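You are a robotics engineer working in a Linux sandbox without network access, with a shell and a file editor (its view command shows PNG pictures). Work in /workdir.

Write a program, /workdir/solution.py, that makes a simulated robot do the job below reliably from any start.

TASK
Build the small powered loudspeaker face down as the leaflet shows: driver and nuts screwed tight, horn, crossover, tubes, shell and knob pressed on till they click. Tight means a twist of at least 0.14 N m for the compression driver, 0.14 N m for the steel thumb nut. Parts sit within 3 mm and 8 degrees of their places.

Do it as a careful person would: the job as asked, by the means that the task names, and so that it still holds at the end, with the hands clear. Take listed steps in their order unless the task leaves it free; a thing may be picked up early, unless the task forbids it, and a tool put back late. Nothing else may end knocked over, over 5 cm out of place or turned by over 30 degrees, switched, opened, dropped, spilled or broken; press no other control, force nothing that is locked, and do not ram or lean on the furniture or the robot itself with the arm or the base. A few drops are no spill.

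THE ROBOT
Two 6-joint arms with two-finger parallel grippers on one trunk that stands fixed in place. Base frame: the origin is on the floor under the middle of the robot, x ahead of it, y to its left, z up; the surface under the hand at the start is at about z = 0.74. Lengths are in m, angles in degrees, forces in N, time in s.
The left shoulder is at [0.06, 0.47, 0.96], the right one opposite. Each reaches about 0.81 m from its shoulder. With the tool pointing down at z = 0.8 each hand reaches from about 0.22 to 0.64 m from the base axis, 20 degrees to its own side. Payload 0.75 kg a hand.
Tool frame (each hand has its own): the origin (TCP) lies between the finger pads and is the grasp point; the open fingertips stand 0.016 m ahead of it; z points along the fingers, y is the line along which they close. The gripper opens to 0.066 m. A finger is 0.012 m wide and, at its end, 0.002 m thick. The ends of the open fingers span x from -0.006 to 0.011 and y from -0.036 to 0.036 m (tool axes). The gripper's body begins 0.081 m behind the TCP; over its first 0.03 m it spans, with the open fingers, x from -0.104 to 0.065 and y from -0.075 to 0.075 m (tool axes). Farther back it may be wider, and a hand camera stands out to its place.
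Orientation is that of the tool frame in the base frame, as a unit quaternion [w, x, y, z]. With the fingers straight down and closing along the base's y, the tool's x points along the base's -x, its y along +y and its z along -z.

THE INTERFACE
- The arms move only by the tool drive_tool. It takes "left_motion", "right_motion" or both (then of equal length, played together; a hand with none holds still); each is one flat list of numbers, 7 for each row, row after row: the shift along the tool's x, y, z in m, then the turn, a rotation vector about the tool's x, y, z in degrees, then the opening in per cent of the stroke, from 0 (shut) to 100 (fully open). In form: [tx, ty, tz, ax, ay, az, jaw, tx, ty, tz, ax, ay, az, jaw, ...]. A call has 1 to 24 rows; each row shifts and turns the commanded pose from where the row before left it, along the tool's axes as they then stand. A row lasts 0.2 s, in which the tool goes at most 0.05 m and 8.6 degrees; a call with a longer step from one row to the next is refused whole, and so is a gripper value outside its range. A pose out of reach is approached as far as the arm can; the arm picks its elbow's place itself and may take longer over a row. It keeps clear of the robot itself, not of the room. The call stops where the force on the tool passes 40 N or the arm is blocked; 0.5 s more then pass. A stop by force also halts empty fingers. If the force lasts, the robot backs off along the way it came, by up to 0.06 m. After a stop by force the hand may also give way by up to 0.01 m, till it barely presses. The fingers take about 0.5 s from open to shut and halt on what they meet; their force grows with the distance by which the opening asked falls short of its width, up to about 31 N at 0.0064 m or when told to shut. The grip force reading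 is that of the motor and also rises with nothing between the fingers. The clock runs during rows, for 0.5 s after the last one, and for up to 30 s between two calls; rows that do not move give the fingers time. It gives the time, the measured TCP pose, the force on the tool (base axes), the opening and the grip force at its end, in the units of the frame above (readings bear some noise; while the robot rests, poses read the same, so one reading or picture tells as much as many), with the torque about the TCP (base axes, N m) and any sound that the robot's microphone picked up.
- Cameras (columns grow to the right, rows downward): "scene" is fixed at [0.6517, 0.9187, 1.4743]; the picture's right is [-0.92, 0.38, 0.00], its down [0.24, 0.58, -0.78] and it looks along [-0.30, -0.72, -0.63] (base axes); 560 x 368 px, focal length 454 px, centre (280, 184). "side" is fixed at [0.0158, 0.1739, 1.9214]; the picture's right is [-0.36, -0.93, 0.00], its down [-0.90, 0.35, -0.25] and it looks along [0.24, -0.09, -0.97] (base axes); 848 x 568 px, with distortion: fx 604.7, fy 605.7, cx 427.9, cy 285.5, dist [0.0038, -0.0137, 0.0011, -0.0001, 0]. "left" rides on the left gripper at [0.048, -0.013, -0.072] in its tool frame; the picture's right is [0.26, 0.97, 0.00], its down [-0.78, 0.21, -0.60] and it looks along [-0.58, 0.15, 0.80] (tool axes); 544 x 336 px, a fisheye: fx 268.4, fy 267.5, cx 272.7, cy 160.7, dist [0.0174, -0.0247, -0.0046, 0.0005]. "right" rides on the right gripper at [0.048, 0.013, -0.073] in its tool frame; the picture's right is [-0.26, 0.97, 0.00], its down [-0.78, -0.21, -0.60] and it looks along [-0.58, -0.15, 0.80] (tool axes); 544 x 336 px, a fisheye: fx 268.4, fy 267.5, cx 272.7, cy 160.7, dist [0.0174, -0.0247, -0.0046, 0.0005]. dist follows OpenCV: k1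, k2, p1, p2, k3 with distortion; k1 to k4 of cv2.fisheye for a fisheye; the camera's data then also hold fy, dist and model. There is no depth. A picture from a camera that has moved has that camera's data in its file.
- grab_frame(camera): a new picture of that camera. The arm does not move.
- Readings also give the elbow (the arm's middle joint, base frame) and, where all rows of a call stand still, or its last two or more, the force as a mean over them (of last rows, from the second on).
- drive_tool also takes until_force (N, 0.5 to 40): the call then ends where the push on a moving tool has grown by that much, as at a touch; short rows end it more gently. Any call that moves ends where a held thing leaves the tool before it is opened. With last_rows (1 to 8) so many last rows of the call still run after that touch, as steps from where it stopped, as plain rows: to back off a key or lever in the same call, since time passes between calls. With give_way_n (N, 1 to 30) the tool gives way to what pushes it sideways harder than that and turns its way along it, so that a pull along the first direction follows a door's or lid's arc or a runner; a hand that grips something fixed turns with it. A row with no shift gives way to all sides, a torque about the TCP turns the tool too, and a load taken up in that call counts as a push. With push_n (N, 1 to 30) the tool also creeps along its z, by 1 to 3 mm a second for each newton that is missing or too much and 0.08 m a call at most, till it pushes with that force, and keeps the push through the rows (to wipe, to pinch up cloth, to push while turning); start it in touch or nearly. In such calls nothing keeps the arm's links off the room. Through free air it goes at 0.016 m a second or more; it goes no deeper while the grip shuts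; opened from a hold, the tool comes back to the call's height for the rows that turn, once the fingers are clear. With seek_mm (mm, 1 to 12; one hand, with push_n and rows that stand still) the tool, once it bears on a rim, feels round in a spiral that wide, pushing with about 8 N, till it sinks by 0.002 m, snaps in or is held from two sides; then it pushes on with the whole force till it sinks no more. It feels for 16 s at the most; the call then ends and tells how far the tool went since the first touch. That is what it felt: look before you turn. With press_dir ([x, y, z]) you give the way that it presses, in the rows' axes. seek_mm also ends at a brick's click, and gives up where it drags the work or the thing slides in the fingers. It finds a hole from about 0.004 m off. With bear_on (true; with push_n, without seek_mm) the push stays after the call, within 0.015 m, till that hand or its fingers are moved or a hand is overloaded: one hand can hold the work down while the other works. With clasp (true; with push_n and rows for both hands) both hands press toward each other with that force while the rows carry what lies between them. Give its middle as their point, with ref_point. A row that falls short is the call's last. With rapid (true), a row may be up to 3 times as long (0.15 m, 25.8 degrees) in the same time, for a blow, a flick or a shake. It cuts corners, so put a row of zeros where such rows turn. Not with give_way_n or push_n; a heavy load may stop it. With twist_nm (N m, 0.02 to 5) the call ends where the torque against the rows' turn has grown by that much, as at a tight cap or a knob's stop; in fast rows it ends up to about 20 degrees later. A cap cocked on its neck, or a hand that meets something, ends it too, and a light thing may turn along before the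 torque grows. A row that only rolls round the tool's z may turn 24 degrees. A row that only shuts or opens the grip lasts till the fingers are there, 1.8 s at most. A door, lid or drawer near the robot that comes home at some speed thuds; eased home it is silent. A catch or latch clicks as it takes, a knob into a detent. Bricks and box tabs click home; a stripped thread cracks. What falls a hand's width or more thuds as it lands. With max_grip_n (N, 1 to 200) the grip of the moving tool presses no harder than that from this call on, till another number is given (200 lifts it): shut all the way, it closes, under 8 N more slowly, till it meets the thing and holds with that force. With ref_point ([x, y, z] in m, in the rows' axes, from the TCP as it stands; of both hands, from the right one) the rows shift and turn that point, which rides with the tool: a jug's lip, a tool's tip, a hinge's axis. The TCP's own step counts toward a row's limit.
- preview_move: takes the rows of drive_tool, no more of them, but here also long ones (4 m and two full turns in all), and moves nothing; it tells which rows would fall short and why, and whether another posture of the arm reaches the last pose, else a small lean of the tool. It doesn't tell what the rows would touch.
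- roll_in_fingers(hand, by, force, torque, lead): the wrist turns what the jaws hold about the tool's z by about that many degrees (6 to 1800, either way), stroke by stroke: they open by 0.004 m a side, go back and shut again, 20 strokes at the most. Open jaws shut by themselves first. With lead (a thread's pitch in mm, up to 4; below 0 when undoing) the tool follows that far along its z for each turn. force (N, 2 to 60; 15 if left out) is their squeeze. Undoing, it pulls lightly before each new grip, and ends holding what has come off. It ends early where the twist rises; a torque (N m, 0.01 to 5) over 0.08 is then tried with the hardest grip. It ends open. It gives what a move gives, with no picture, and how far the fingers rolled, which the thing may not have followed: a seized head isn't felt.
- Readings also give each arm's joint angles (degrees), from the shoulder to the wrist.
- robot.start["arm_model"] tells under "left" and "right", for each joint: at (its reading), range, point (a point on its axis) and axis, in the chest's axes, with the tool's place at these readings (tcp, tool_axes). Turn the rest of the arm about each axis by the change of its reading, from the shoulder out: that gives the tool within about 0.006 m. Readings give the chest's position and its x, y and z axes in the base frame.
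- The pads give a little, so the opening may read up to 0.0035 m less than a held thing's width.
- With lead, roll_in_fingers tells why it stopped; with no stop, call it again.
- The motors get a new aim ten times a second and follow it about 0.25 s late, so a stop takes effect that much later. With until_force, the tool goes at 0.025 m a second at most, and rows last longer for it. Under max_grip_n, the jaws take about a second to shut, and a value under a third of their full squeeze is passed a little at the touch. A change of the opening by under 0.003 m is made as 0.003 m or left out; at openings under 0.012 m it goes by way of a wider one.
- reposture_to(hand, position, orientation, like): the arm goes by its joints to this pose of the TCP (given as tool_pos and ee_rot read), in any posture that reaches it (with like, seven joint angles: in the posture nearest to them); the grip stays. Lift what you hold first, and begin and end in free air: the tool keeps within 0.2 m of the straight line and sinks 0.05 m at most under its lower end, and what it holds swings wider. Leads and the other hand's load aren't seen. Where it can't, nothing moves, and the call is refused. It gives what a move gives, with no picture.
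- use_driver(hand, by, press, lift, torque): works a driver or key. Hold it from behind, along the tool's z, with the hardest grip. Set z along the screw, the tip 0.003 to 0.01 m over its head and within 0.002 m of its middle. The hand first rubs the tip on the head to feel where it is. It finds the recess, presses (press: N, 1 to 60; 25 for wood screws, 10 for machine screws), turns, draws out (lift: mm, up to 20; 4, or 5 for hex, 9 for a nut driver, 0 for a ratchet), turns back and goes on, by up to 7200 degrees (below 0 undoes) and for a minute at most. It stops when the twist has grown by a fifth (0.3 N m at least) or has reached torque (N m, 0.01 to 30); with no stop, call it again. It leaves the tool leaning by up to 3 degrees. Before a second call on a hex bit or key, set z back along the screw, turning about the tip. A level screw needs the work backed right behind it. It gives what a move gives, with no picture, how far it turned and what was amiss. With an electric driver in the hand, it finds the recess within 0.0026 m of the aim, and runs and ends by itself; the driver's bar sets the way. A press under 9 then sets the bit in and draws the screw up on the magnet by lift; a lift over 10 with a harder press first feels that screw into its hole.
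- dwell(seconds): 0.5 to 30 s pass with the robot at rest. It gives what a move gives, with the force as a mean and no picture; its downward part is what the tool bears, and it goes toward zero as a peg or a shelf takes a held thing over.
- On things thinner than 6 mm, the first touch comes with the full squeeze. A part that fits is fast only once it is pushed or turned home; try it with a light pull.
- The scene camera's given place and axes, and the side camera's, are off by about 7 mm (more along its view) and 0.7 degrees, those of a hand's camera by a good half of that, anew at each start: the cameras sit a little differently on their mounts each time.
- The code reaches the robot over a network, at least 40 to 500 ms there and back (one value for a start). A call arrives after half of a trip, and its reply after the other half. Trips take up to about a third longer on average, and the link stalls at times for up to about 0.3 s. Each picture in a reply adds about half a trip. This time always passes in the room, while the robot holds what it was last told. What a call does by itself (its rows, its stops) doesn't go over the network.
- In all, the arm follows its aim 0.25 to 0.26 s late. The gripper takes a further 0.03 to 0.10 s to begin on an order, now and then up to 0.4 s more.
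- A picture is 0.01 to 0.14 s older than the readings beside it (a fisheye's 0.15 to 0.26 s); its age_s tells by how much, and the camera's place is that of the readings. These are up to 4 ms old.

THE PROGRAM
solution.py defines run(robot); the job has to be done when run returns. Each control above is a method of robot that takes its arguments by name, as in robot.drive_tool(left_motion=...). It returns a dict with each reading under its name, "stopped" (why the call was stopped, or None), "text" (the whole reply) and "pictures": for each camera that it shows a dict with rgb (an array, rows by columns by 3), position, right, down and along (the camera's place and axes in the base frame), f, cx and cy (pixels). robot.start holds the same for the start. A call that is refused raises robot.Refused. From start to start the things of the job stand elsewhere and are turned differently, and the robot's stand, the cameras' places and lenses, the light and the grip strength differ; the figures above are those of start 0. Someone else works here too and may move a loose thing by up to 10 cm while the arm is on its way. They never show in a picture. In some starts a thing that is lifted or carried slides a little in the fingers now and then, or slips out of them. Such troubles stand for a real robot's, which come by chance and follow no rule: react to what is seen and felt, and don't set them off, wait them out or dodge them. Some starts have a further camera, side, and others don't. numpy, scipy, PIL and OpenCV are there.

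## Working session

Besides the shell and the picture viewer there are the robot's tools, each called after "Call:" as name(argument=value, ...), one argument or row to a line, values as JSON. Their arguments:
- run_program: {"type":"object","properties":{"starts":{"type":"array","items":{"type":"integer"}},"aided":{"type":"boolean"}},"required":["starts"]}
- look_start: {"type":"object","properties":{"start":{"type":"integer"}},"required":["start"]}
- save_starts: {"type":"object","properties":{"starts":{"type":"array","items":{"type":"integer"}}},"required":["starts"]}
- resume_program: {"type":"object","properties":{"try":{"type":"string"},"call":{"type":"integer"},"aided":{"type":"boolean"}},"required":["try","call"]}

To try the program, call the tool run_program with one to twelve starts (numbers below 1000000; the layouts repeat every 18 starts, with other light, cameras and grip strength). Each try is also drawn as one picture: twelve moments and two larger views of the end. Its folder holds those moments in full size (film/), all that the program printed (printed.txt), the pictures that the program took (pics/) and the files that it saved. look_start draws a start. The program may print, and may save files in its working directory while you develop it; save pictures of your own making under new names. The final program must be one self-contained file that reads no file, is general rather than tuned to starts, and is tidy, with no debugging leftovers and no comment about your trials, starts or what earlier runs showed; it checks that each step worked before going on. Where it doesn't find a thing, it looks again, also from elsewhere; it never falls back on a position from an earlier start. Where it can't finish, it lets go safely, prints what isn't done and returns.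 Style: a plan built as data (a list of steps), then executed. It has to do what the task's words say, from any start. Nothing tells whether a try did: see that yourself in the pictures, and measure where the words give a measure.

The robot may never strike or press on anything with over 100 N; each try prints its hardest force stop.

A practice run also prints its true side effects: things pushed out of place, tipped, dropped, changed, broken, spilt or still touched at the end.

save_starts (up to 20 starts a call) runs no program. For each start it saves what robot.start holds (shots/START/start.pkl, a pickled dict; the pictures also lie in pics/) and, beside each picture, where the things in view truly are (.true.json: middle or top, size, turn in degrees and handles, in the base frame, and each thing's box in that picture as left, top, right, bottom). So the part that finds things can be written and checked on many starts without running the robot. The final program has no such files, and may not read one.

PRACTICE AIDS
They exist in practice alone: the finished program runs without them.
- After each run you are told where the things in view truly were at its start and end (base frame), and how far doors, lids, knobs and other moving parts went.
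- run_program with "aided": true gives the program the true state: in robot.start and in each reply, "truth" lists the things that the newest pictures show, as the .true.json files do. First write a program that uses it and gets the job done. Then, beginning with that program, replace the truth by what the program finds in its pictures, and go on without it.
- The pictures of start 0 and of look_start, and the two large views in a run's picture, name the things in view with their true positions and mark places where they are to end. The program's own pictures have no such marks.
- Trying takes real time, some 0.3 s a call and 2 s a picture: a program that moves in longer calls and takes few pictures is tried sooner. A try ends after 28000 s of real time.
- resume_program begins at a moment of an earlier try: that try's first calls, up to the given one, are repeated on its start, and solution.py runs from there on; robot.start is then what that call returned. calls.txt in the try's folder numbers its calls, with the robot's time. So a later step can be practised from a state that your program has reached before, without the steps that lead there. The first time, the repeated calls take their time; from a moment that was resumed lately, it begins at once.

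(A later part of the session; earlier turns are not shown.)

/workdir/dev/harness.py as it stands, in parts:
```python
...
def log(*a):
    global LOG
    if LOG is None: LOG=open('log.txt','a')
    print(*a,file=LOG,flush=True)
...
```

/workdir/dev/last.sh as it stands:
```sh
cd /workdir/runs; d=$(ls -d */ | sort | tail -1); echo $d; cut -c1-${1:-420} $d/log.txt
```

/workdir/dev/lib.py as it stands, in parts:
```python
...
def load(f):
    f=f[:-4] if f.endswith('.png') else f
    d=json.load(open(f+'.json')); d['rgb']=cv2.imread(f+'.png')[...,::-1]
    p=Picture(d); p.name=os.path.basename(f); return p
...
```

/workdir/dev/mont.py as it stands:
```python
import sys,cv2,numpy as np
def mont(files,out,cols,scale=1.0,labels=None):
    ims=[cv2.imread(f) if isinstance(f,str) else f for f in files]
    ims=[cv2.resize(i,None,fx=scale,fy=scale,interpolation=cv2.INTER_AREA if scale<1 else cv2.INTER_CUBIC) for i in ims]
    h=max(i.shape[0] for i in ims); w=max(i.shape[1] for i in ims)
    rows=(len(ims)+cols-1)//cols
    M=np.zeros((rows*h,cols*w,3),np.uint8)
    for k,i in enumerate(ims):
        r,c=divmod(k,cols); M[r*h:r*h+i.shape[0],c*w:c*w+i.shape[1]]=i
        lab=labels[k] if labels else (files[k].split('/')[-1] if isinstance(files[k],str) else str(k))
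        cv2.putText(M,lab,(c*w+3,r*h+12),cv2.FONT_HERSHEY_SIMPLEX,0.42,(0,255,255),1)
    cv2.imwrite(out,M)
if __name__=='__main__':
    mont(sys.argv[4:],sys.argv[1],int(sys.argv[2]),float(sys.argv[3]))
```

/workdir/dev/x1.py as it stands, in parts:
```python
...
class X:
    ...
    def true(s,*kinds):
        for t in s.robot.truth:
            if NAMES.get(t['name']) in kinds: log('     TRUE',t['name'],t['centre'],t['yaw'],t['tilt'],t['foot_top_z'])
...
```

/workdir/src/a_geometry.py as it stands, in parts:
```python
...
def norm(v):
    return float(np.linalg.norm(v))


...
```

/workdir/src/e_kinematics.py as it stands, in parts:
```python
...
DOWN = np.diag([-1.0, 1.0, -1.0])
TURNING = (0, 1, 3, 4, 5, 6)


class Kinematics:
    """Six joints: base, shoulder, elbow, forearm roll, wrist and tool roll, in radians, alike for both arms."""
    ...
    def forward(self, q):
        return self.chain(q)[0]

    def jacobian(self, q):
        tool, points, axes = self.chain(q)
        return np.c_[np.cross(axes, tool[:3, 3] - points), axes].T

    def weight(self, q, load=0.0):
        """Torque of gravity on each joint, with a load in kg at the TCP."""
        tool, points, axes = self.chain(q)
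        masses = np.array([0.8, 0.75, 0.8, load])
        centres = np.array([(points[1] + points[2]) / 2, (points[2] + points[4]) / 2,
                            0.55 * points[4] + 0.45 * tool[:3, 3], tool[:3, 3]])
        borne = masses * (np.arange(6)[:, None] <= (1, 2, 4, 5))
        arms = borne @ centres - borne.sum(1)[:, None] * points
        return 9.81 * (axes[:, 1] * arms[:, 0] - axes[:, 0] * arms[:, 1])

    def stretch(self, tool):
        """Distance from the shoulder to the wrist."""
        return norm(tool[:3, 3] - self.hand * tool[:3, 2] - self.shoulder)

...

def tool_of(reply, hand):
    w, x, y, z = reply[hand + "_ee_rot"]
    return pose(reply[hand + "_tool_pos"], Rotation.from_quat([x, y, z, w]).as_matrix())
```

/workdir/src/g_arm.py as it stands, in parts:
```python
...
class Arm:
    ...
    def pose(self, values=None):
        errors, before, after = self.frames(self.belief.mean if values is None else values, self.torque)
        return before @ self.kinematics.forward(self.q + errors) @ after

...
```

Call:
resume_program(
  try="011_start1",
  call=78,
  aided=true,
)

```text
start 1: the program ran to its end; ended at 356 s after 12 calls; force stops 0; side effects: none; picture: runs/012_start1/film.png
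truly, at the start (base frame, m): speaker baffle middle [0.44, 0.03, 0.759], turned -90.0 degrees; woofer middle [0.509, -0.199, 0.768], turned -97.0 degrees; amplifier plate middle [0.556, -0.378, 0.756], turned -14.0 degrees; tweeter horn middle [0.366, -0.191, 0.762], turned -158.0 degrees; compression driver middle [0.297, -0.333, 0.754], turned -109.0 degrees; crossover board middle [0.283, -0.468, 0.75], turned -180.0 degrees; red port tube middle [0.26, -0.208, 0.753], turned -155.0 degrees; red port tube middle [0.231, -0.045, 0.753], turned 16.0 degrees; rear shell middle [0.439, 0.389, 0.795], turned 110.0 degrees; steel thumb nut middle [0.279, 0.116, 0.751], turned 172.0 degrees; steel thumb nut middle [0.274, -0.134, 0.751], turned -17.0 degrees; steel thumb nut middle [0.303, -0.08, 0.751], turned 109.0 degrees; steel thumb nut middle [0.369, -0.297, 0.751], turned -109.0 degrees; yellow volume knob middle [0.215, -0.399, 0.748], turned 170.0 degrees; leaflet middle [0.716, 0.031, 0.873], turned -93.0 degrees
truly, at the end (base frame, m): speaker baffle middle [0.423, 0.046, 0.759], turned -96.0 degrees; woofer middle [0.431, 0.113, 0.788], turned -96.0 degrees; amplifier plate middle [0.556, -0.378, 0.756], turned -14.0 degrees; tweeter horn middle [0.366, -0.191, 0.762], turned -158.0 degrees; compression driver middle [0.297, -0.333, 0.754], turned -109.0 degrees; crossover board middle [0.283, -0.468, 0.75], turned -180.0 degrees; red port tube middle [0.26, -0.208, 0.753], turned -155.0 degrees; red port tube middle [0.231, -0.045, 0.753], turned 16.0 degrees; rear shell middle [0.426, 0.405, 0.795], turned 104.0 degrees; steel thumb nut middle [0.386, 0.168, 0.776], turned 161.0 degrees; steel thumb nut middle [0.274, -0.134, 0.751], turned -17.0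 degrees; steel thumb nut middle [0.303, -0.08, 0.751], turned 109.0 degrees; steel thumb nut middle [0.369, -0.297, 0.751], turned -109.0 degrees; yellow volume knob middle [0.215, -0.399, 0.748], turned 170.0 degrees; leaflet middle [0.716, 0.031, 0.873], turned -93.0 degrees
```

```bash
bash /workdir/dev/last.sh 700
```

```text
012_start1/
  #79 t=153.7 drive_tool {'left_motion': 3, 'push_n': 5, 'press_dir': [0.0, -0.0, 1.0], 'seek_mm': 3} pos=[0.3866, 0.1467, 0.7922] F=[-2.5, 1.1, 2.3] M=[-0.12, 0.05, -0.05] w=0.0184 g=33.0 STOP stopped in row 3 (left hand): it sank and bears again, or is held from two sides; the commanded pose is now the measured one the left tool went since the first touch: [-0.0041, 0.0058, -0.0094]
     TRUE [('speaker', [0.44, 0.033, 0.759], -90.0, 0), ('steel t', [0.389, 0.151, 0.78], 155.0, 0)]
  #81 t=181.2 roll_in_fingers {'hand': 'left', 'by': 360, 'force': 15, 'torque': 0.2, 'lead': 1.0} pos=[0.3858, 0.1474, 0.7868] F=[-0.3, 1.1, -1.1] M=[-0.03, 0.01, 0.03] w=0.0299 g=0.2  fingers rolled: 360.0 | strokes: 4
     TRUE [('speaker', [0.438, 0.036, 0.759], -90.0, 0), ('steel t', [0.388, 0.153, 0.779], 159.0, 0)]
  #83 t=209.6 roll_in_fingers {'hand': 'left', 'by': 360, 'force': 15, 'torque': 0.2, 'lead': 1.0} pos=[0.3844, 0.1491, 0.7817] F=[-0.3, -1.2, 0.3] M=[0.04, 0.01, 0.0] w=0.0304 g=0.0  fingers rolled: 360.0 | strokes: 4
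     TRUE [('speaker', [0.435, 0.041, 0.759], -89.0, 0), ('steel t', [0.384, 0.158, 0.778], 161.0, 0)]
  #85 t=239.3 roll_in_fingers {'hand': 'left', 'by': 360, 'force': 15, 'torque': 0.2, 'lead': 1.0} pos=[0.3839, 0.1553, 0.7827] F=[-1.4, 2.3, -0.7] M=[-0.01, 0.01, 0.03] w=0.0267 g=0.1  fingers rolled: 360.0 | strokes: 4
     TRUE [('speaker', [0.434, 0.046, 0.759], -90.0, 0), ('steel t', [0.383, 0.163, 0.777], 162.0, 0)]
  #87 t=323.9 roll_in_fingers {'hand': 'left', 'by': 360, 'force': 15, 'torque': 0.2, 'lead': 1.0} pos=[0.3893, 0.1484, 0.7817] F=[-0.1, -0.3, 0.7] M=[-0.02, 0.01, -0.05] w=0.0651 g=0.1  fingers rolled: 360.0 | strokes: 5
     TRUE [('speaker', [0.429, 0.045, 0.759], -98.0, 0), ('steel t', [0.396, 0.169, 0.777], 151.0, 0)]
  #89 t=355.6 roll_in_fingers {'hand': 'left', 'by': 360, 'force': 15, 'torque': 0.2, 'lead': 1.0} pos=[0.3884, 0.159, 0.7815] F=[-1.7, 1.4, 1.0] M=[-0.06, 0.01, -0.01] w=0.0269 g=0.1  fingers rolled: 360.0 | strokes: 4
     TRUE [('speaker', [0.423, 0.046, 0.759], -96.0, 0), ('steel t', [0.386, 0.168, 0.776], 161.0, 0)]
```

```bash
cd /workdir/runs/012_start1; ls film | head -30; python3 -c "
import cv2; print(cv2.imread('film.png').shape)"
```

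```text
00_81s.png
01_89s.png
02_107s.png
03_124s.png
04_131s.png
05_139s.png
06_146s.png
07_181s.png
08_210s.png
09_324s.png
10_356s.png
11_356s.png
(1000, 1280, 3)
```

View /workdir/runs/012_start1/film.png

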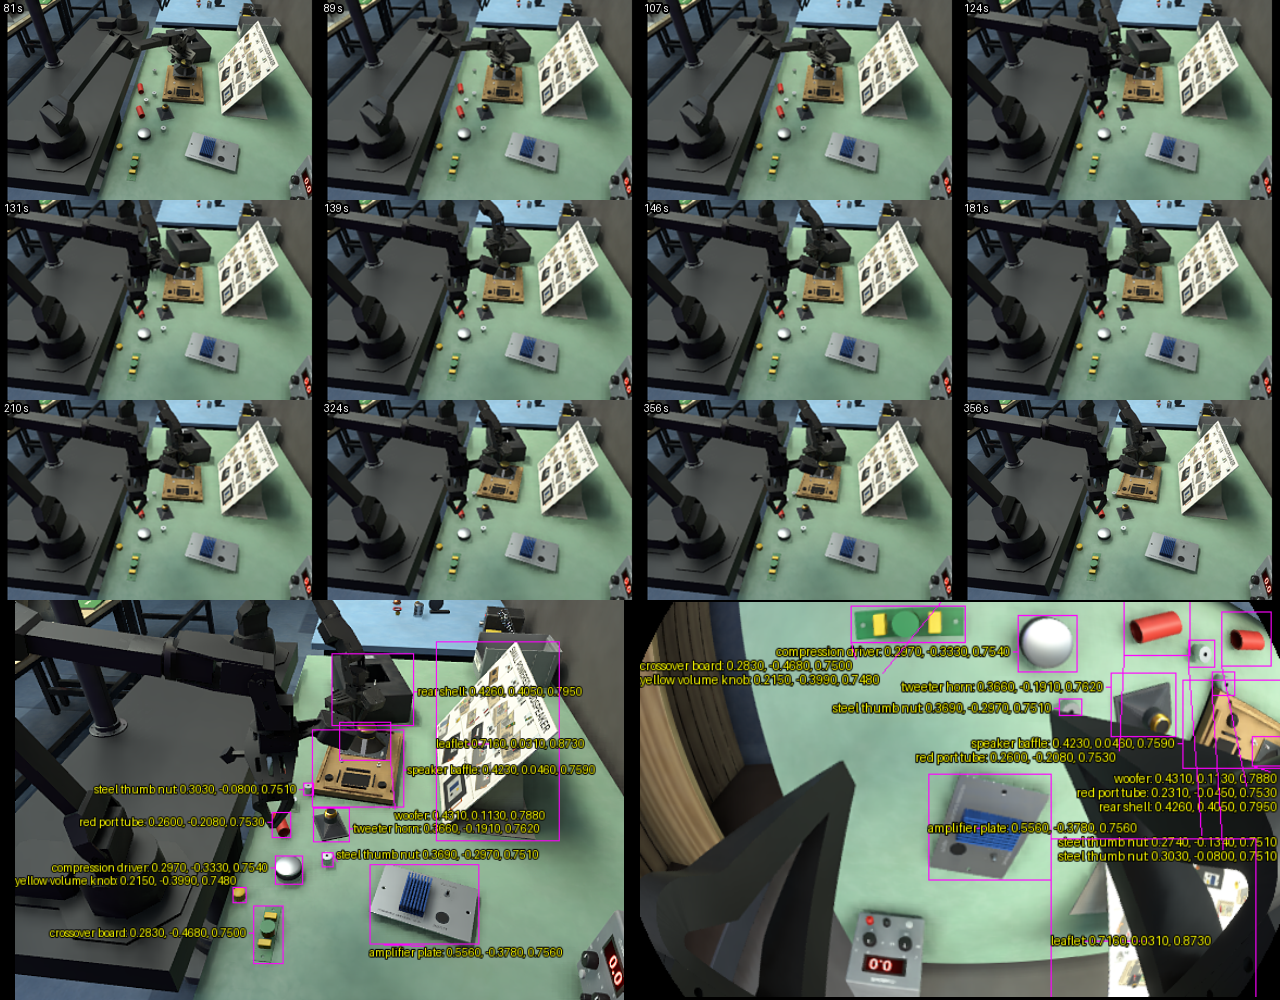

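```bash
cd /workdir
python3 - <<'EOF'
s=open('/workdir/src/e_kinematics.py').read()
a=s.index('    def stretch'); b=s.index('def tool_of')
s=s[:a]+'''    def wrist(self, tool):
        """From the shoulder to the wrist."""
        return tool[..., :3, 3] - self.hand * tool[..., :3, 2] - self.shoulder

    def stretch(self, tool):
        return np.linalg.norm(self.wrist(tool), axis=-1)

    def solve(self, tool):
        """Joint angles with the elbow up and the forearm rolled least; a far pose gives a straight arm."""
        x, y, z = np.moveaxis(self.wrist(tool), -1, 0)
        base = np.arctan2(y, x)
        cosine = (x * x + y * y + z * z - self.upper ** 2 - self.fore ** 2) / (2 * self.upper * self.fore)
        bend = np.arccos(np.clip(cosine, -1, 1))
        lean = np.arctan2(np.hypot(x, y), z) - np.arctan2(self.fore * np.sin(bend), self.upper + self.fore * np.cos(bend))
        across = np.stack([-np.sin(base), np.cos(base), 0 * base], -1)
        along = np.stack([np.cos(base) * np.sin(lean + bend), np.sin(base) * np.sin(lean + bend), np.cos(lean + bend)], -1)
        rest = np.stack([np.cross(across, along), across, along], -2) @ tool[..., :3, :3]
        side = np.where(rest[..., 0, 2] >= 0, 1.0, -1.0)
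        return np.stack([base, lean - self.crook, bend + self.crook,
                         np.arctan2(side * rest[..., 1, 2], side * rest[..., 0, 2]),
                         side * np.arccos(np.clip(rest[..., 2, 2], -1, 1)),
                         np.arctan2(side * rest[..., 2, 1], -side * rest[..., 2, 0])], -1)

    def strain(self, tool):
        """How awkward tool poses are; infinite where they are out of reach or near a limit or a singular posture."""
        q, stretch = self.solve(tool), self.stretch(tool)
        margin = np.degrees(np.minimum(q - self.limits[:, 0], self.limits[:, 1] - q).min(-1))
        twist, bend = np.degrees(np.abs(q[..., 3])), np.degrees(q[..., 4])
        lean = np.degrees(np.arccos(np.clip(-tool[..., 2, 2], -1, 1)))
        cost = (np.maximum(stretch - 0.55, 0) / 0.025) ** 2 + (lean / 30) ** 2 + (twist / 45) ** 2
        cost = cost + (np.maximum(30 - bend, 0) / 15) ** 2 + (np.maximum(20 - margin, 0) / 12) ** 2
        return np.where((stretch < REACH) & (margin > 7) & (twist < 80) & (bend > 10), cost, np.inf)


'''+s[b:]
s=s.replace("TURNING = (0, 1, 3, 4, 5, 6)\n","TURNING = (0, 1, 3, 4, 5, 6)\nREACH = 0.597\n")
a=s.index('    def jacobian'); b=s.index('    def weight')
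s=s[:a]+s[b:]
open('/workdir/src/e_kinematics.py','w').write(s)
EOF
cd dev; python3 - <<'EOF'
from lib import *
st=pickle.load(open('/workdir/shots/0/start.pkl','rb'))
for h in('left','right'):
    K=Kinematics(st['arm_model'][h],np.array(st['chest position'])); print(np.degrees(K.limits).T, K.shoulder)
    q=np.radians([[-40,20,70,10,60,30],[30,-20,120,-40,20,-150]]); T=np.array([K.forward(a) for a in q]); print(np.degrees(K.solve(T)),K.strain(T))
EOF
python3 - <<'EOF'
import json
for s in range(18):
    th={}
    for c in('side','scene','left','right'):
        for t in json.load(open(f'/workdir/shots/{s}/pics/000_{c}.true.json'))['things']: th[t['name']]=t
    print(s,[(k[:6],v['centre'][:2],v['yaw']) for k,v in th.items() if k in('speaker baffle','leaflet','rear shell','amplifier plate') or 'supply' in k or 'bin' in k])
print([(k,v['size']) for k,v in th.items()])
EOF
```

```text
[[-175. -104.    2. -175. -105. -175.]
 [ 175.   70.  178.  175.  126.  175.]] [0.06 0.47 0.96]
[[ -40.   20.   70.   10.   60.   30.]
 [  30.  -20.  120.  -40.   20. -150.]] [1.15  5.942]
[[-175. -104.    2. -175. -105. -175.]
 [ 175.   70.  178.  175.  126.  175.]] [ 0.06 -0.47  0.96]
[[ -40.   20.   70.   10.   60.   30.]
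 [  30.  -20.  120.  -40.   20. -150.]] [1.15  5.942]
0 [('speake', [0.44, 0.08], -90.0), ('amplif', [0.428, -0.381], 11.0), ('rear s', [0.428, 0.454], 120.0)]
1 [('speake', [0.44, 0.03], -90.0), ('amplif', [0.556, -0.378], -14.0), ('rear s', [0.439, 0.389], 110.0), ('leafle', [0.716, 0.031], -93.0)]
2 [('speake', [0.5, 0.069], -91.0), ('amplif', [0.635, -0.361], -168.0), ('rear s', [0.517, 0.45], -180.0)]
3 [('speake', [0.505, 0.046], -84.0), ('amplif', [0.587, -0.415], 105.0), ('rear s', [0.428, 0.361], -2.0), ('leafle', [0.765, 0.131], -88.0)]
4 [('speake', [0.49, 0.13], -90.0), ('amplif', [0.536, -0.322], 165.0), ('rear s', [0.474, 0.511], 77.0)]
5 [('speake', [0.608, 0.085], -95.0), ('amplif', [0.7, -0.375], 146.0), ('rear s', [0.574, 0.462], -94.0)]
6 [('speake', [0.49, 0.13], -90.0), ('amplif', [0.632, -0.335], 102.0), ('rear s', [0.492, 0.517], 65.0)]
7 [('speake', [0.552, 0.135], -96.0), ('amplif', [0.602, -0.35], 130.0), ('rear s', [0.441, 0.48], -79.0)]
8 [('speake', [0.421, 0.038], -85.0), ('amplif', [0.579, -0.429], -178.0), ('rear s', [0.472, 0.475], 72.0), ('leafle', [0.714, -0.047], -91.0)]
9 [('speake', [0.509, 0.124], -94.0), ('amplif', [0.648, -0.294], -142.0), ('rear s', [0.566, 0.518], -8.0)]
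10 [('speake', [0.47, 0.097], -87.0), ('amplif', [0.497, -0.357], 133.0), ('rear s', [0.471, 0.463], -89.0)]
11 [('speake', [0.445, 0.045], -100.0), ('amplif', [0.535, -0.466], -148.0), ('rear s', [0.419, 0.396], -8.0), ('leafle', [0.731, 0.07], -86.0)]
12 [('speake', [0.493, 0.087], -92.0), ('amplif', [0.596, -0.344], -54.0), ('rear s', [0.466, 0.442], -13.0)]
13 [('speake', [0.44, 0.08], -90.0), ('amplif', [0.485, -0.388], -75.0), ('rear s', [0.356, 0.409], -89.0), ('leafle', [0.72, 0.101], -79.0)]
14 [('speake', [0.48, 0.071], -92.0), ('amplif', [0.588, -0.4], -127.0), ('rear s', [0.462, 0.418], 141.0)]
15 [('speake', [0.44, 0.08], -90.0), ('amplif', [0.574, -0.369], -90.0), ('rear s', [0.403, 0.47], 55.0)]
16 [('speake', [0.523, 0.073], -88.0), ('amplif', [0.579, -0.365], 19.0), ('rear s', [0.518, 0.475], 113.0)]
17 [('speake', [0.561, 0.135], -106.0), ('amplif', [0.557, -0.357], 4.0), ('rear s', [0.519, 0.511], 122.0)]
[('speaker baffle', [0.29, 0.19, 0.038]), ('woofer', [0.12, 0.12, 0.056]), ('amplifier plate', [0.176, 0.12, 0.033]), ('tweeter horn', [0.06, 0.08, 0.045]), ('compression driver', [0.052, 0.052, 0.028]), ('crossover board', [0.03, 0.11, 0.02]), ('red port tube', [0.027, 0.026, 0.055]), ('rear shell', [0.32, 0.19, 0.11]), ('steel thumb nut', [0.021, 0.021, 0.022]), ('yellow volume knob', [0.022, 0.022, 0.017])]
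```

```bash
cd /workdir; ls -la src dev; wc -l src/*.py dev/*.py
```

```text
dev:
total 224
drwxr-xr-x 3 agent agent  4096 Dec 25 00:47 .
drwxr-xr-x 9 agent agent  4096 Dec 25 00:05 ..
drwxr-xr-x 2 agent agent  4096 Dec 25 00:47 __pycache__
-rw-r--r-- 1 agent agent   680 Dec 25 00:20 e1.py
-rw-r--r-- 1 agent agent  1536 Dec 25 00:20 e2.py
-rw-r--r-- 1 agent agent   601 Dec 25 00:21 e3.py
-rw-r--r-- 1 agent agent   478 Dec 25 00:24 e4.py
-rw-r--r-- 1 agent agent  1294 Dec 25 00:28 e5.py
-rw-r--r-- 1 agent agent   554 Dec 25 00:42 e6.py
-rw-r--r-- 1 agent agent  1266 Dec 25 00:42 e7.py
-rw-r--r-- 1 agent agent 62610 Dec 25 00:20 err.pkl
-rw-r--r-- 1 agent agent  3059 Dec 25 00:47 harness.py
-rw-r--r-- 1 agent agent  1022 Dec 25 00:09 k1.py
-rw-r--r-- 1 agent agent    88 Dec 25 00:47 last.sh
-rw-r--r-- 1 agent agent   803 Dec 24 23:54 lay.py
-rw-r--r-- 1 agent agent  5410 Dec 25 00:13 lib.py
-rw-r--r-- 1 agent agent   741 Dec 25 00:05 m1.py
-rw-r--r-- 1 agent agent   399 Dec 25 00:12 m2.py
-rw-r--r-- 1 agent agent  1746 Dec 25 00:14 m3.py
-rw-r--r-- 1 agent agent  2358 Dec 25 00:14 m4.py
-rw-r--r-- 1 agent agent  1903 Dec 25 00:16 m5.py
-rw-r--r-- 1 agent agent  2215 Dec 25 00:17 m6.py
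-rw-r--r-- 1 agent agent   827 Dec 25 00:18 m7.py
-rw-r--r-- 1 agent agent  4951 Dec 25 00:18 models.py
-rw-r--r-- 1 agent agent   816 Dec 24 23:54 mont.py
-rw-r--r-- 1 agent agent  6204 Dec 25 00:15 mounts.pkl
-rw-r--r-- 1 agent agent  2742 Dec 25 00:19 params.pkl
-rw-r--r-- 1 agent agent  1117 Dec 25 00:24 plot.py
-rw-r--r-- 1 agent agent 23269 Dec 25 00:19 poses.pkl
-rw-r--r-- 1 agent agent  1002 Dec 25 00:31 t1.py
-rw-r--r-- 1 agent agent  4264 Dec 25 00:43 x1.py
-rw-r--r-- 1 agent agent  3361 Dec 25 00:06 xlib.py

src:
total 60
drwxr-xr-x 2 agent agent  4096 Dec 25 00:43 .
drwxr-xr-x 9 agent agent  4096 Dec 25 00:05 ..
-rw-r--r-- 1 agent agent  1566 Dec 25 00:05 a_geometry.py
-rw-r--r-- 1 agent agent  6844 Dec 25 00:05 b_shapes.py
-rw-r--r-- 1 agent agent  3657 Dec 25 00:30 c_parts.py
-rw-r--r-- 1 agent agent 12082 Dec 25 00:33 d_vision.py
-rw-r--r-- 1 agent agent  4550 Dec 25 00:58 e_kinematics.py
-rw-r--r-- 1 agent agent  2099 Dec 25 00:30 f_belief.py
-rw-r--r-- 1 agent agent  7206 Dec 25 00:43 g_arm.py
-rw-r--r-- 1 agent agent  3470 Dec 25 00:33 h_eyes.py
   74 src/a_geometry.py
  128 src/b_shapes.py
   72 src/c_parts.py
  220 src/d_vision.py
   85 src/e_kinematics.py
   55 src/f_belief.py
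  150 src/g_arm.py
   71 src/h_eyes.py
   13 dev/e1.py
   29 dev/e2.py
   12 dev/e3.py
   12 dev/e4.py
   20 dev/e5.py
   10 dev/e6.py
   17 dev/e7.py
   50 dev/harness.py
   18 dev/k1.py
   13 dev/lay.py
   90 dev/lib.py
   15 dev/m1.py
   10 dev/m2.py
   35 dev/m3.py
   34 dev/m4.py
   34 dev/m5.py
   35 dev/m6.py
   11 dev/m7.py
   62 dev/models.py
   14 dev/mont.py
   16 dev/plot.py
   13 dev/t1.py
   70 dev/x1.py
   64 dev/xlib.py
 1552 total
```

```bash
cd /workdir; cat src/a_geometry.py src/b_shapes.py src/c_parts.py
```

```text
import itertools
from dataclasses import dataclass, field

import cv2
import numpy as np
from scipy.spatial.transform import Rotation

MM = 0.001
UP = np.array([0.0, 0.0, 1.0])


# ---------------------------------------------------------------- geometry

def turn(vector):
    """Rotation matrix of a rotation vector in radians."""
    return cv2.Rodrigues(np.asarray(vector, float))[0]


def rotvec(matrix):
    return Rotation.from_matrix(matrix).as_rotvec()


def about(axis, degrees):
    return turn(np.eye(3)["xyz".index(axis)] * np.radians(degrees))


def pose(position=(0, 0, 0), rotation=np.eye(3)):
    result = np.eye(4)
    result[:3, :3], result[:3, 3] = rotation, position
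    return result


def flat_pose(x, y, z, yaw=0.0):
    return pose((x, y, z), about("z", yaw))


def inverse(a):
    return pose(-a[:3, :3].T @ a[:3, 3], a[:3, :3].T)


def apply(a, points):
    return np.asarray(points) @ a[:3, :3].T + a[:3, 3]


def nudge(step):
    """Pose of a shift and a rotation vector."""
    return pose(step[:3], turn(step[3:6]))


def step_of(a):
    return np.r_[a[:3, 3], rotvec(a[:3, :3])]


def yaw_of(a):
    return np.degrees(np.arctan2(a[1, 0] - a[0, 1], a[0, 0] + a[1, 1]))


def wrap(degrees, period=360.0):
    return (degrees + period / 2) % period - period / 2


def unit(v):
    v = np.asarray(v, float)
    return v / np.maximum(np.linalg.norm(v, axis=-1, keepdims=True), 1e-12)


def norm(v):
    return float(np.linalg.norm(v))


def angle_between(a, b):
    return float(np.degrees(np.arccos(np.clip(unit(a) @ unit(b), -1, 1))))


# ---------------------------------------------------------------- shapes

# Rough colours. None stands for bare metal, which may look like anything.
COLOURS = {
    "table": (150, 195, 155), "wood": (185, 145, 85), "black": (38, 38, 38), "white": (205, 205, 200),
    "grey": (85, 85, 90), "green": (45, 130, 70), "yellow": (215, 175, 45), "red": (185, 45, 40),
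    "blue": (45, 85, 165), "orange": (215, 115, 45), "copper": (110, 70, 30), "finger": (28, 30, 26),
    "shell": (58, 58, 62), "bore": (40, 45, 42), "brass": None, "steel": None, "plate": None, "unknown": None,
}
MATERIALS = list(COLOURS)
PALETTE = np.array([COLOURS[m] or (np.nan,) * 3 for m in MATERIALS], float)
BOX_FACES = ((0, 1, 2), (4, 6, 5), (0, 4, 1), (1, 5, 2), (2, 6, 3), (3, 7, 0))
BOX_EDGES = [(i, (i + 1) % 4) for i in range(4)] + [(4 + i, 4 + (i + 1) % 4) for i in range(4)] + [
    (i, i + 4) for i in range(4)]


class Shape:
    """A rigid thing made of six-sided blocks and upright cones, given in mm and kept in m."""

    def __init__(self):
        self.blocks, self.cones, self.lines, self.rings = [], [], [], []
        self.corners = np.zeros((0, 3))
        self.sampled = {}

    def hull(self, material, corners, edges=BOX_EDGES):
        corners = np.array(corners, float) * MM
        planes = []
        for face in BOX_FACES:
            a, b, c = corners[list(face)]
            normal = unit(np.cross(b - a, c - a))
            normal *= np.sign(normal @ (a - corners.mean(0)))
            planes.append(np.r_[normal, (corners @ normal).max()])
        self.blocks.append((np.array(planes), MATERIALS.index(material)))
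        self.lines += [(corners[i], corners[j]) for i, j in edges]
        self.corners = np.vstack([self.corners, corners])
        return self

    def box(self, material, x, y, length, width, bottom, top, taper=None, edges=BOX_EDGES):
        levels = ((length, width, bottom), (*(taper or (length, width)), top))
        return self.hull(material, [(x + i * a / 2, y + j * b / 2, z) for a, b, z in levels
                                    for i, j in ((-1, -1), (1, -1), (1, 1), (-1, 1))], edges)

    def cone(self, material, x, y, radius, bottom, top, top_radius=None):
        top_radius = radius if top_radius is None else top_radius
        self.cones.append(np.r_[np.array([x, y, radius, top_radius, bottom, top]) * MM, MATERIALS.index(material)])
        for r, z in ((radius, bottom), (top_radius, top)):
            self.rings.append(np.array([x, y, z, r]) * MM)
            rim = [(x + r * np.cos(a), y + r * np.sin(a), z) for a in np.arange(8) * np.pi / 4]
            self.corners = np.vstack([self.corners, np.array(rim) * MM])
        return self

    def spot(self, material, x, y, radius, z):
        """A round mark or hole in a level face."""
        self.cone(material, x, y, radius, z - 0.05, z + 0.05)
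        del self.rings[-2]
        return self

    def outline(self, eye, spacing):
        """Points on all edges and on the cones' contours as seen from eye, with the edges' directions."""
        key = round(np.log(spacing) * 4)
        spacing = np.exp(key / 4)
        if key not in self.sampled:
            parts = [along_line(a, b, spacing) for a, b in self.lines]
            for x, y, z, r in self.rings:
                count = max(8, int(2 * np.pi * r / spacing))
                a = np.arange(count) * 2 * np.pi / count
                parts.append(np.c_[x + r * np.cos(a), y + r * np.sin(a), z + 0 * a, -np.sin(a), np.cos(a), 0 * a])
            self.sampled[key] = np.vstack(parts)
        parts = [self.sampled[key]]
        for x, y, r0, r1, z0, z1, _ in self.cones:
            away = np.hypot(eye[0] - x, eye[1] - y)
            at_eye = r0 + (r1 - r0) * (eye[2] - z0) / (z1 - z0)
            if z1 - z0 > 1.5 * MM and abs(at_eye) < away:
                for side in (-1, 1):
                    a = np.arctan2(eye[1] - y, eye[0] - x) + side * np.arccos(at_eye / away)
                    ends = [np.array([x + r * np.cos(a), y + r * np.sin(a), z]) for r, z in ((r0, z0), (r1, z1))]
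                    parts.append(along_line(*ends, spacing))
        both = np.vstack(parts)
        return both[:, :3], both[:, 3:]

    def cast(self, eye, rays):
        """Distance, material and face number of the first hit of each unit ray from eye."""
        count = len(rays)
        depth, material, face = np.full(count, np.inf), np.zeros(count, int), np.zeros(count, int)
        low, high = self.corners.min(0) - 5 * MM, self.corners.max(0) + 5 * MM
        rays = np.where(np.abs(rays) < 1e-9, 1e-9, rays)
        t0, t1 = (low - eye) / rays, (high - eye) / rays
        chosen = np.flatnonzero(np.maximum(np.minimum(t0, t1).max(1), 0) < np.maximum(t0, t1).min(1))
        if not len(chosen):
            return depth, material, face
        d = rays[chosen]
        hits, kinds, faces = [], [], []
        for planes, kind in self.blocks:
            slope = planes[:, :3] @ d.T
            with np.errstate(divide="ignore", invalid="ignore"):
                t = (planes[:, 3] - planes[:, :3] @ eye)[:, None] / slope
            entering = np.where(slope < 0, t, -np.inf)
            enter, leave = entering.max(0), np.where(slope >= 0, t, np.inf).min(0)
            hits.append(np.where((enter < leave) & (enter > 0), enter, np.inf))
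            kinds.append(kind)
            faces.append(np.rint(planes[:, :3] @ (7, 31, 101)).astype(int)[entering.argmax(0)])
        for x, y, r0, r1, z0, z1, kind in self.cones:
            flare = (r1 - r0) / (z1 - z0)
            ox, oy, at_eye = eye[0] - x, eye[1] - y, r0 + flare * (eye[2] - z0)
            a = d[:, 0] ** 2 + d[:, 1] ** 2 - (flare * d[:, 2]) ** 2
            b = ox * d[:, 0] + oy * d[:, 1] - at_eye * flare * d[:, 2]
            with np.errstate(divide="ignore", invalid="ignore"):
                wall = (-b - np.sqrt(b * b - a * (ox * ox + oy * oy - at_eye ** 2))) / a
            height = eye[2] + wall * d[:, 2]
            wall = np.where((height >= z0) & (height <= z1) & (wall > 0), wall, np.inf)
            z, r = (z1, r1) if eye[2] > z1 else (z0, r0)
            cap = (z - eye[2]) / d[:, 2]
            cap = np.where((cap > 0) & (np.hypot(ox + cap * d[:, 0], oy + cap * d[:, 1]) <= r), cap, np.inf)
            hits.append(np.minimum(wall, cap))
            kinds.append(int(kind))
            faces.append(np.where(cap < wall, 101, 500))
        first, columns = np.argmin(hits, 0), np.arange(len(d))
        depth[chosen] = np.array(hits)[first, columns]
        material[chosen], face[chosen] = np.array(kinds)[first], np.array(faces)[first, columns]
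        return depth, material, face


def along_line(a, b, spacing):
    count = max(1, int(round(norm(b - a) / spacing)))
    share = (np.arange(count)[:, None] + 0.5) / count
    return np.c_[a + share * (b - a), np.tile(unit(b - a), (count, 1))]


# ---------------------------------------------------------------- parts

SIDES = (-1, 1)


def baffle_shape():
    shape = Shape().box("black", 0, 0, 290, 190, 0, 6).box("wood", 0, 0, 290, 190, 6, 19).spot("black", -68, 0, 52, 19)
    shape.box("black", 88, 0, 46, 66, 19, 19.1, edges=BOX_EDGES[4:8])
    for k in SIDES:
        shape.box("wood", 0, k * 86.7, 241, 2, 19, 25.5).box("wood", k * 135.6, 0, 2, 141, 19, 25.5)
        shape.cone("steel", -68 + k * 50, k * 50, 2, 19, 38).cone("white", -68 + k * 50, -k * 50, 2, 19, 30.5)
        shape.cone("white", 24, k * 47, 5, 19, 24.5).cone("white", 24, k * 47, 1.6, 24.5, 32)
        shape.box("black", 88 + k * 32.8, 0, 3.5, 60, 19, 25.3).box("black", 88, k * 42.7, 44, 3.5, 19, 25.3)
        shape.cone("black", 100, k * 64, 10.2, 19, 25.5)
    return shape


def woofer_shape():
    shape = Shape().box("plate", 0, 0, 120, 120, 0, 3.5).cone("black", 0, 0, 50.7, 3.5, 33, 20)
    shape.cone("brass", 0, 0, 25, 33, 34.5).cone("black", 0, 0, 25, 34.5, 54.5).cone("brass", 0, 0, 25, 54.5, 56)
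    strut = np.array([(r + d, y, z) for r, z in ((55, 3.5), (24, 35)) for d, y in ((-3, -6), (0, -6), (0, 6), (-3, 6))])
    for quarter in range(4):
        shape.hull("plate", strut @ about("z", 90 * quarter).T, [(1, 5), (2, 6), (1, 2)])
        shape.spot("steel", *(about("z", 90 * quarter) @ (50, 50, 0))[:2], 3.2, 3.5)
    return shape


def amplifier_shape():
    shape = Shape().box("plate", 0, 0, 176, 120, 12, 15).box("blue", -18, 0, 44, 80, 15, 33)
    shape.cone("steel", 37.5, 26.7, 2, 15, 24).spot("steel", 37.5, 26.7, 5.3, 15).spot("black", 36.5, -28, 12, 15)
    for k in SIDES:
        shape.spot("steel", k * 77, 0, 2.9, 15)
    return shape


def horn_shape():
    shape = Shape().box("grey", 0, 0, 60, 80, 0, 3.3).box("grey", 0, 0, 52, 72, 3.3, 21.8, (22, 22))
    shape.cone("black", 0, 0, 15, 21.8, 36.2).cone("brass", 0, 0, 12.5, 36.2, 43)
    return shape.cone("brass", 0, 0, 12.5, 43, 45, 9)


def crossover_shape():
    shape = Shape().box("green", 0, 0, 30, 110, 0, 1.7).cone("copper", 0, 0, 11.6, 1.7, 19)
    shape.cone("green", 0, 0, 13.1, 19, 20)
    for k in SIDES:
        shape.box("yellow", 0, k * 27, 21, 11.2, 1.7, 13.7).spot("steel", 0, k * 47, 2, 1.7)
    return shape


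def shell_shape():
    shape = Shape().box("orange", 171.5, 0, 9, 104, 51, 68)
    for k in SIDES:
        shape.box("shell", k * 104, 0, 82, 190, 90, 92.3).box("shell", 0, k * 72.2, 126, 45.6, 90, 92.3)
        shape.box("shell", 0, k * 92.5, 290, 5, 0, 90).box("shell", k * 142.5, 0, 5, 180, 0, 90)
        shape.cone("steel", k * 77, 0, 2, 92.3, 110).box("orange", 156, k * 46.5, 22, 11, 51, 68)
    return shape


SHAPES = {
    "baffle": baffle_shape(), "woofer": woofer_shape(), "amplifier": amplifier_shape(), "horn": horn_shape(),
    "crossover": crossover_shape(), "shell": shell_shape(),
    "driver": Shape().cone("steel", 0, 0, 24.4, 0, 11.6).cone("black", 0, 0, 26, 11.6, 22.8).cone(
        "steel", 0, 0, 24.4, 22.8, 28),
    "nut": Shape().cone("steel", 0, 0, 7.5, 0, 12).cone("steel", 0, 0, 10.5, 12, 22).spot("bore", 0, 0, 2.6, 22),
    "knob": Shape().cone("yellow", 0, 0, 11, 0, 17),
    "tube": Shape().cone("red", 0, 0, 13.2, 0, 55).spot("black", 0, 0, 11, 0).spot("black", 0, 0, 11, 55),
}
FINGER_TIP = [(-19.6, 5, -35), (18.5, 5, -35), (18.5, 24.1, -35), (-19.6, 24.1, -35),
              (-1.6, 0.1, 16), (8.5, 0.1, 16), (8.5, 1.7, 16), (-1.6, 1.7, 16)]
FINGER_ROOT = [(-32, 8, -66), (30, 8, -66), (30, 40, -66), (-32, 40, -66), *FINGER_TIP[:4]]
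FINGER = Shape().hull("finger", FINGER_TIP, BOX_EDGES[4:]).hull("finger", FINGER_ROOT, [])
MIRROR = np.diag([1.0, -1.0, 1.0, 1.0])
```

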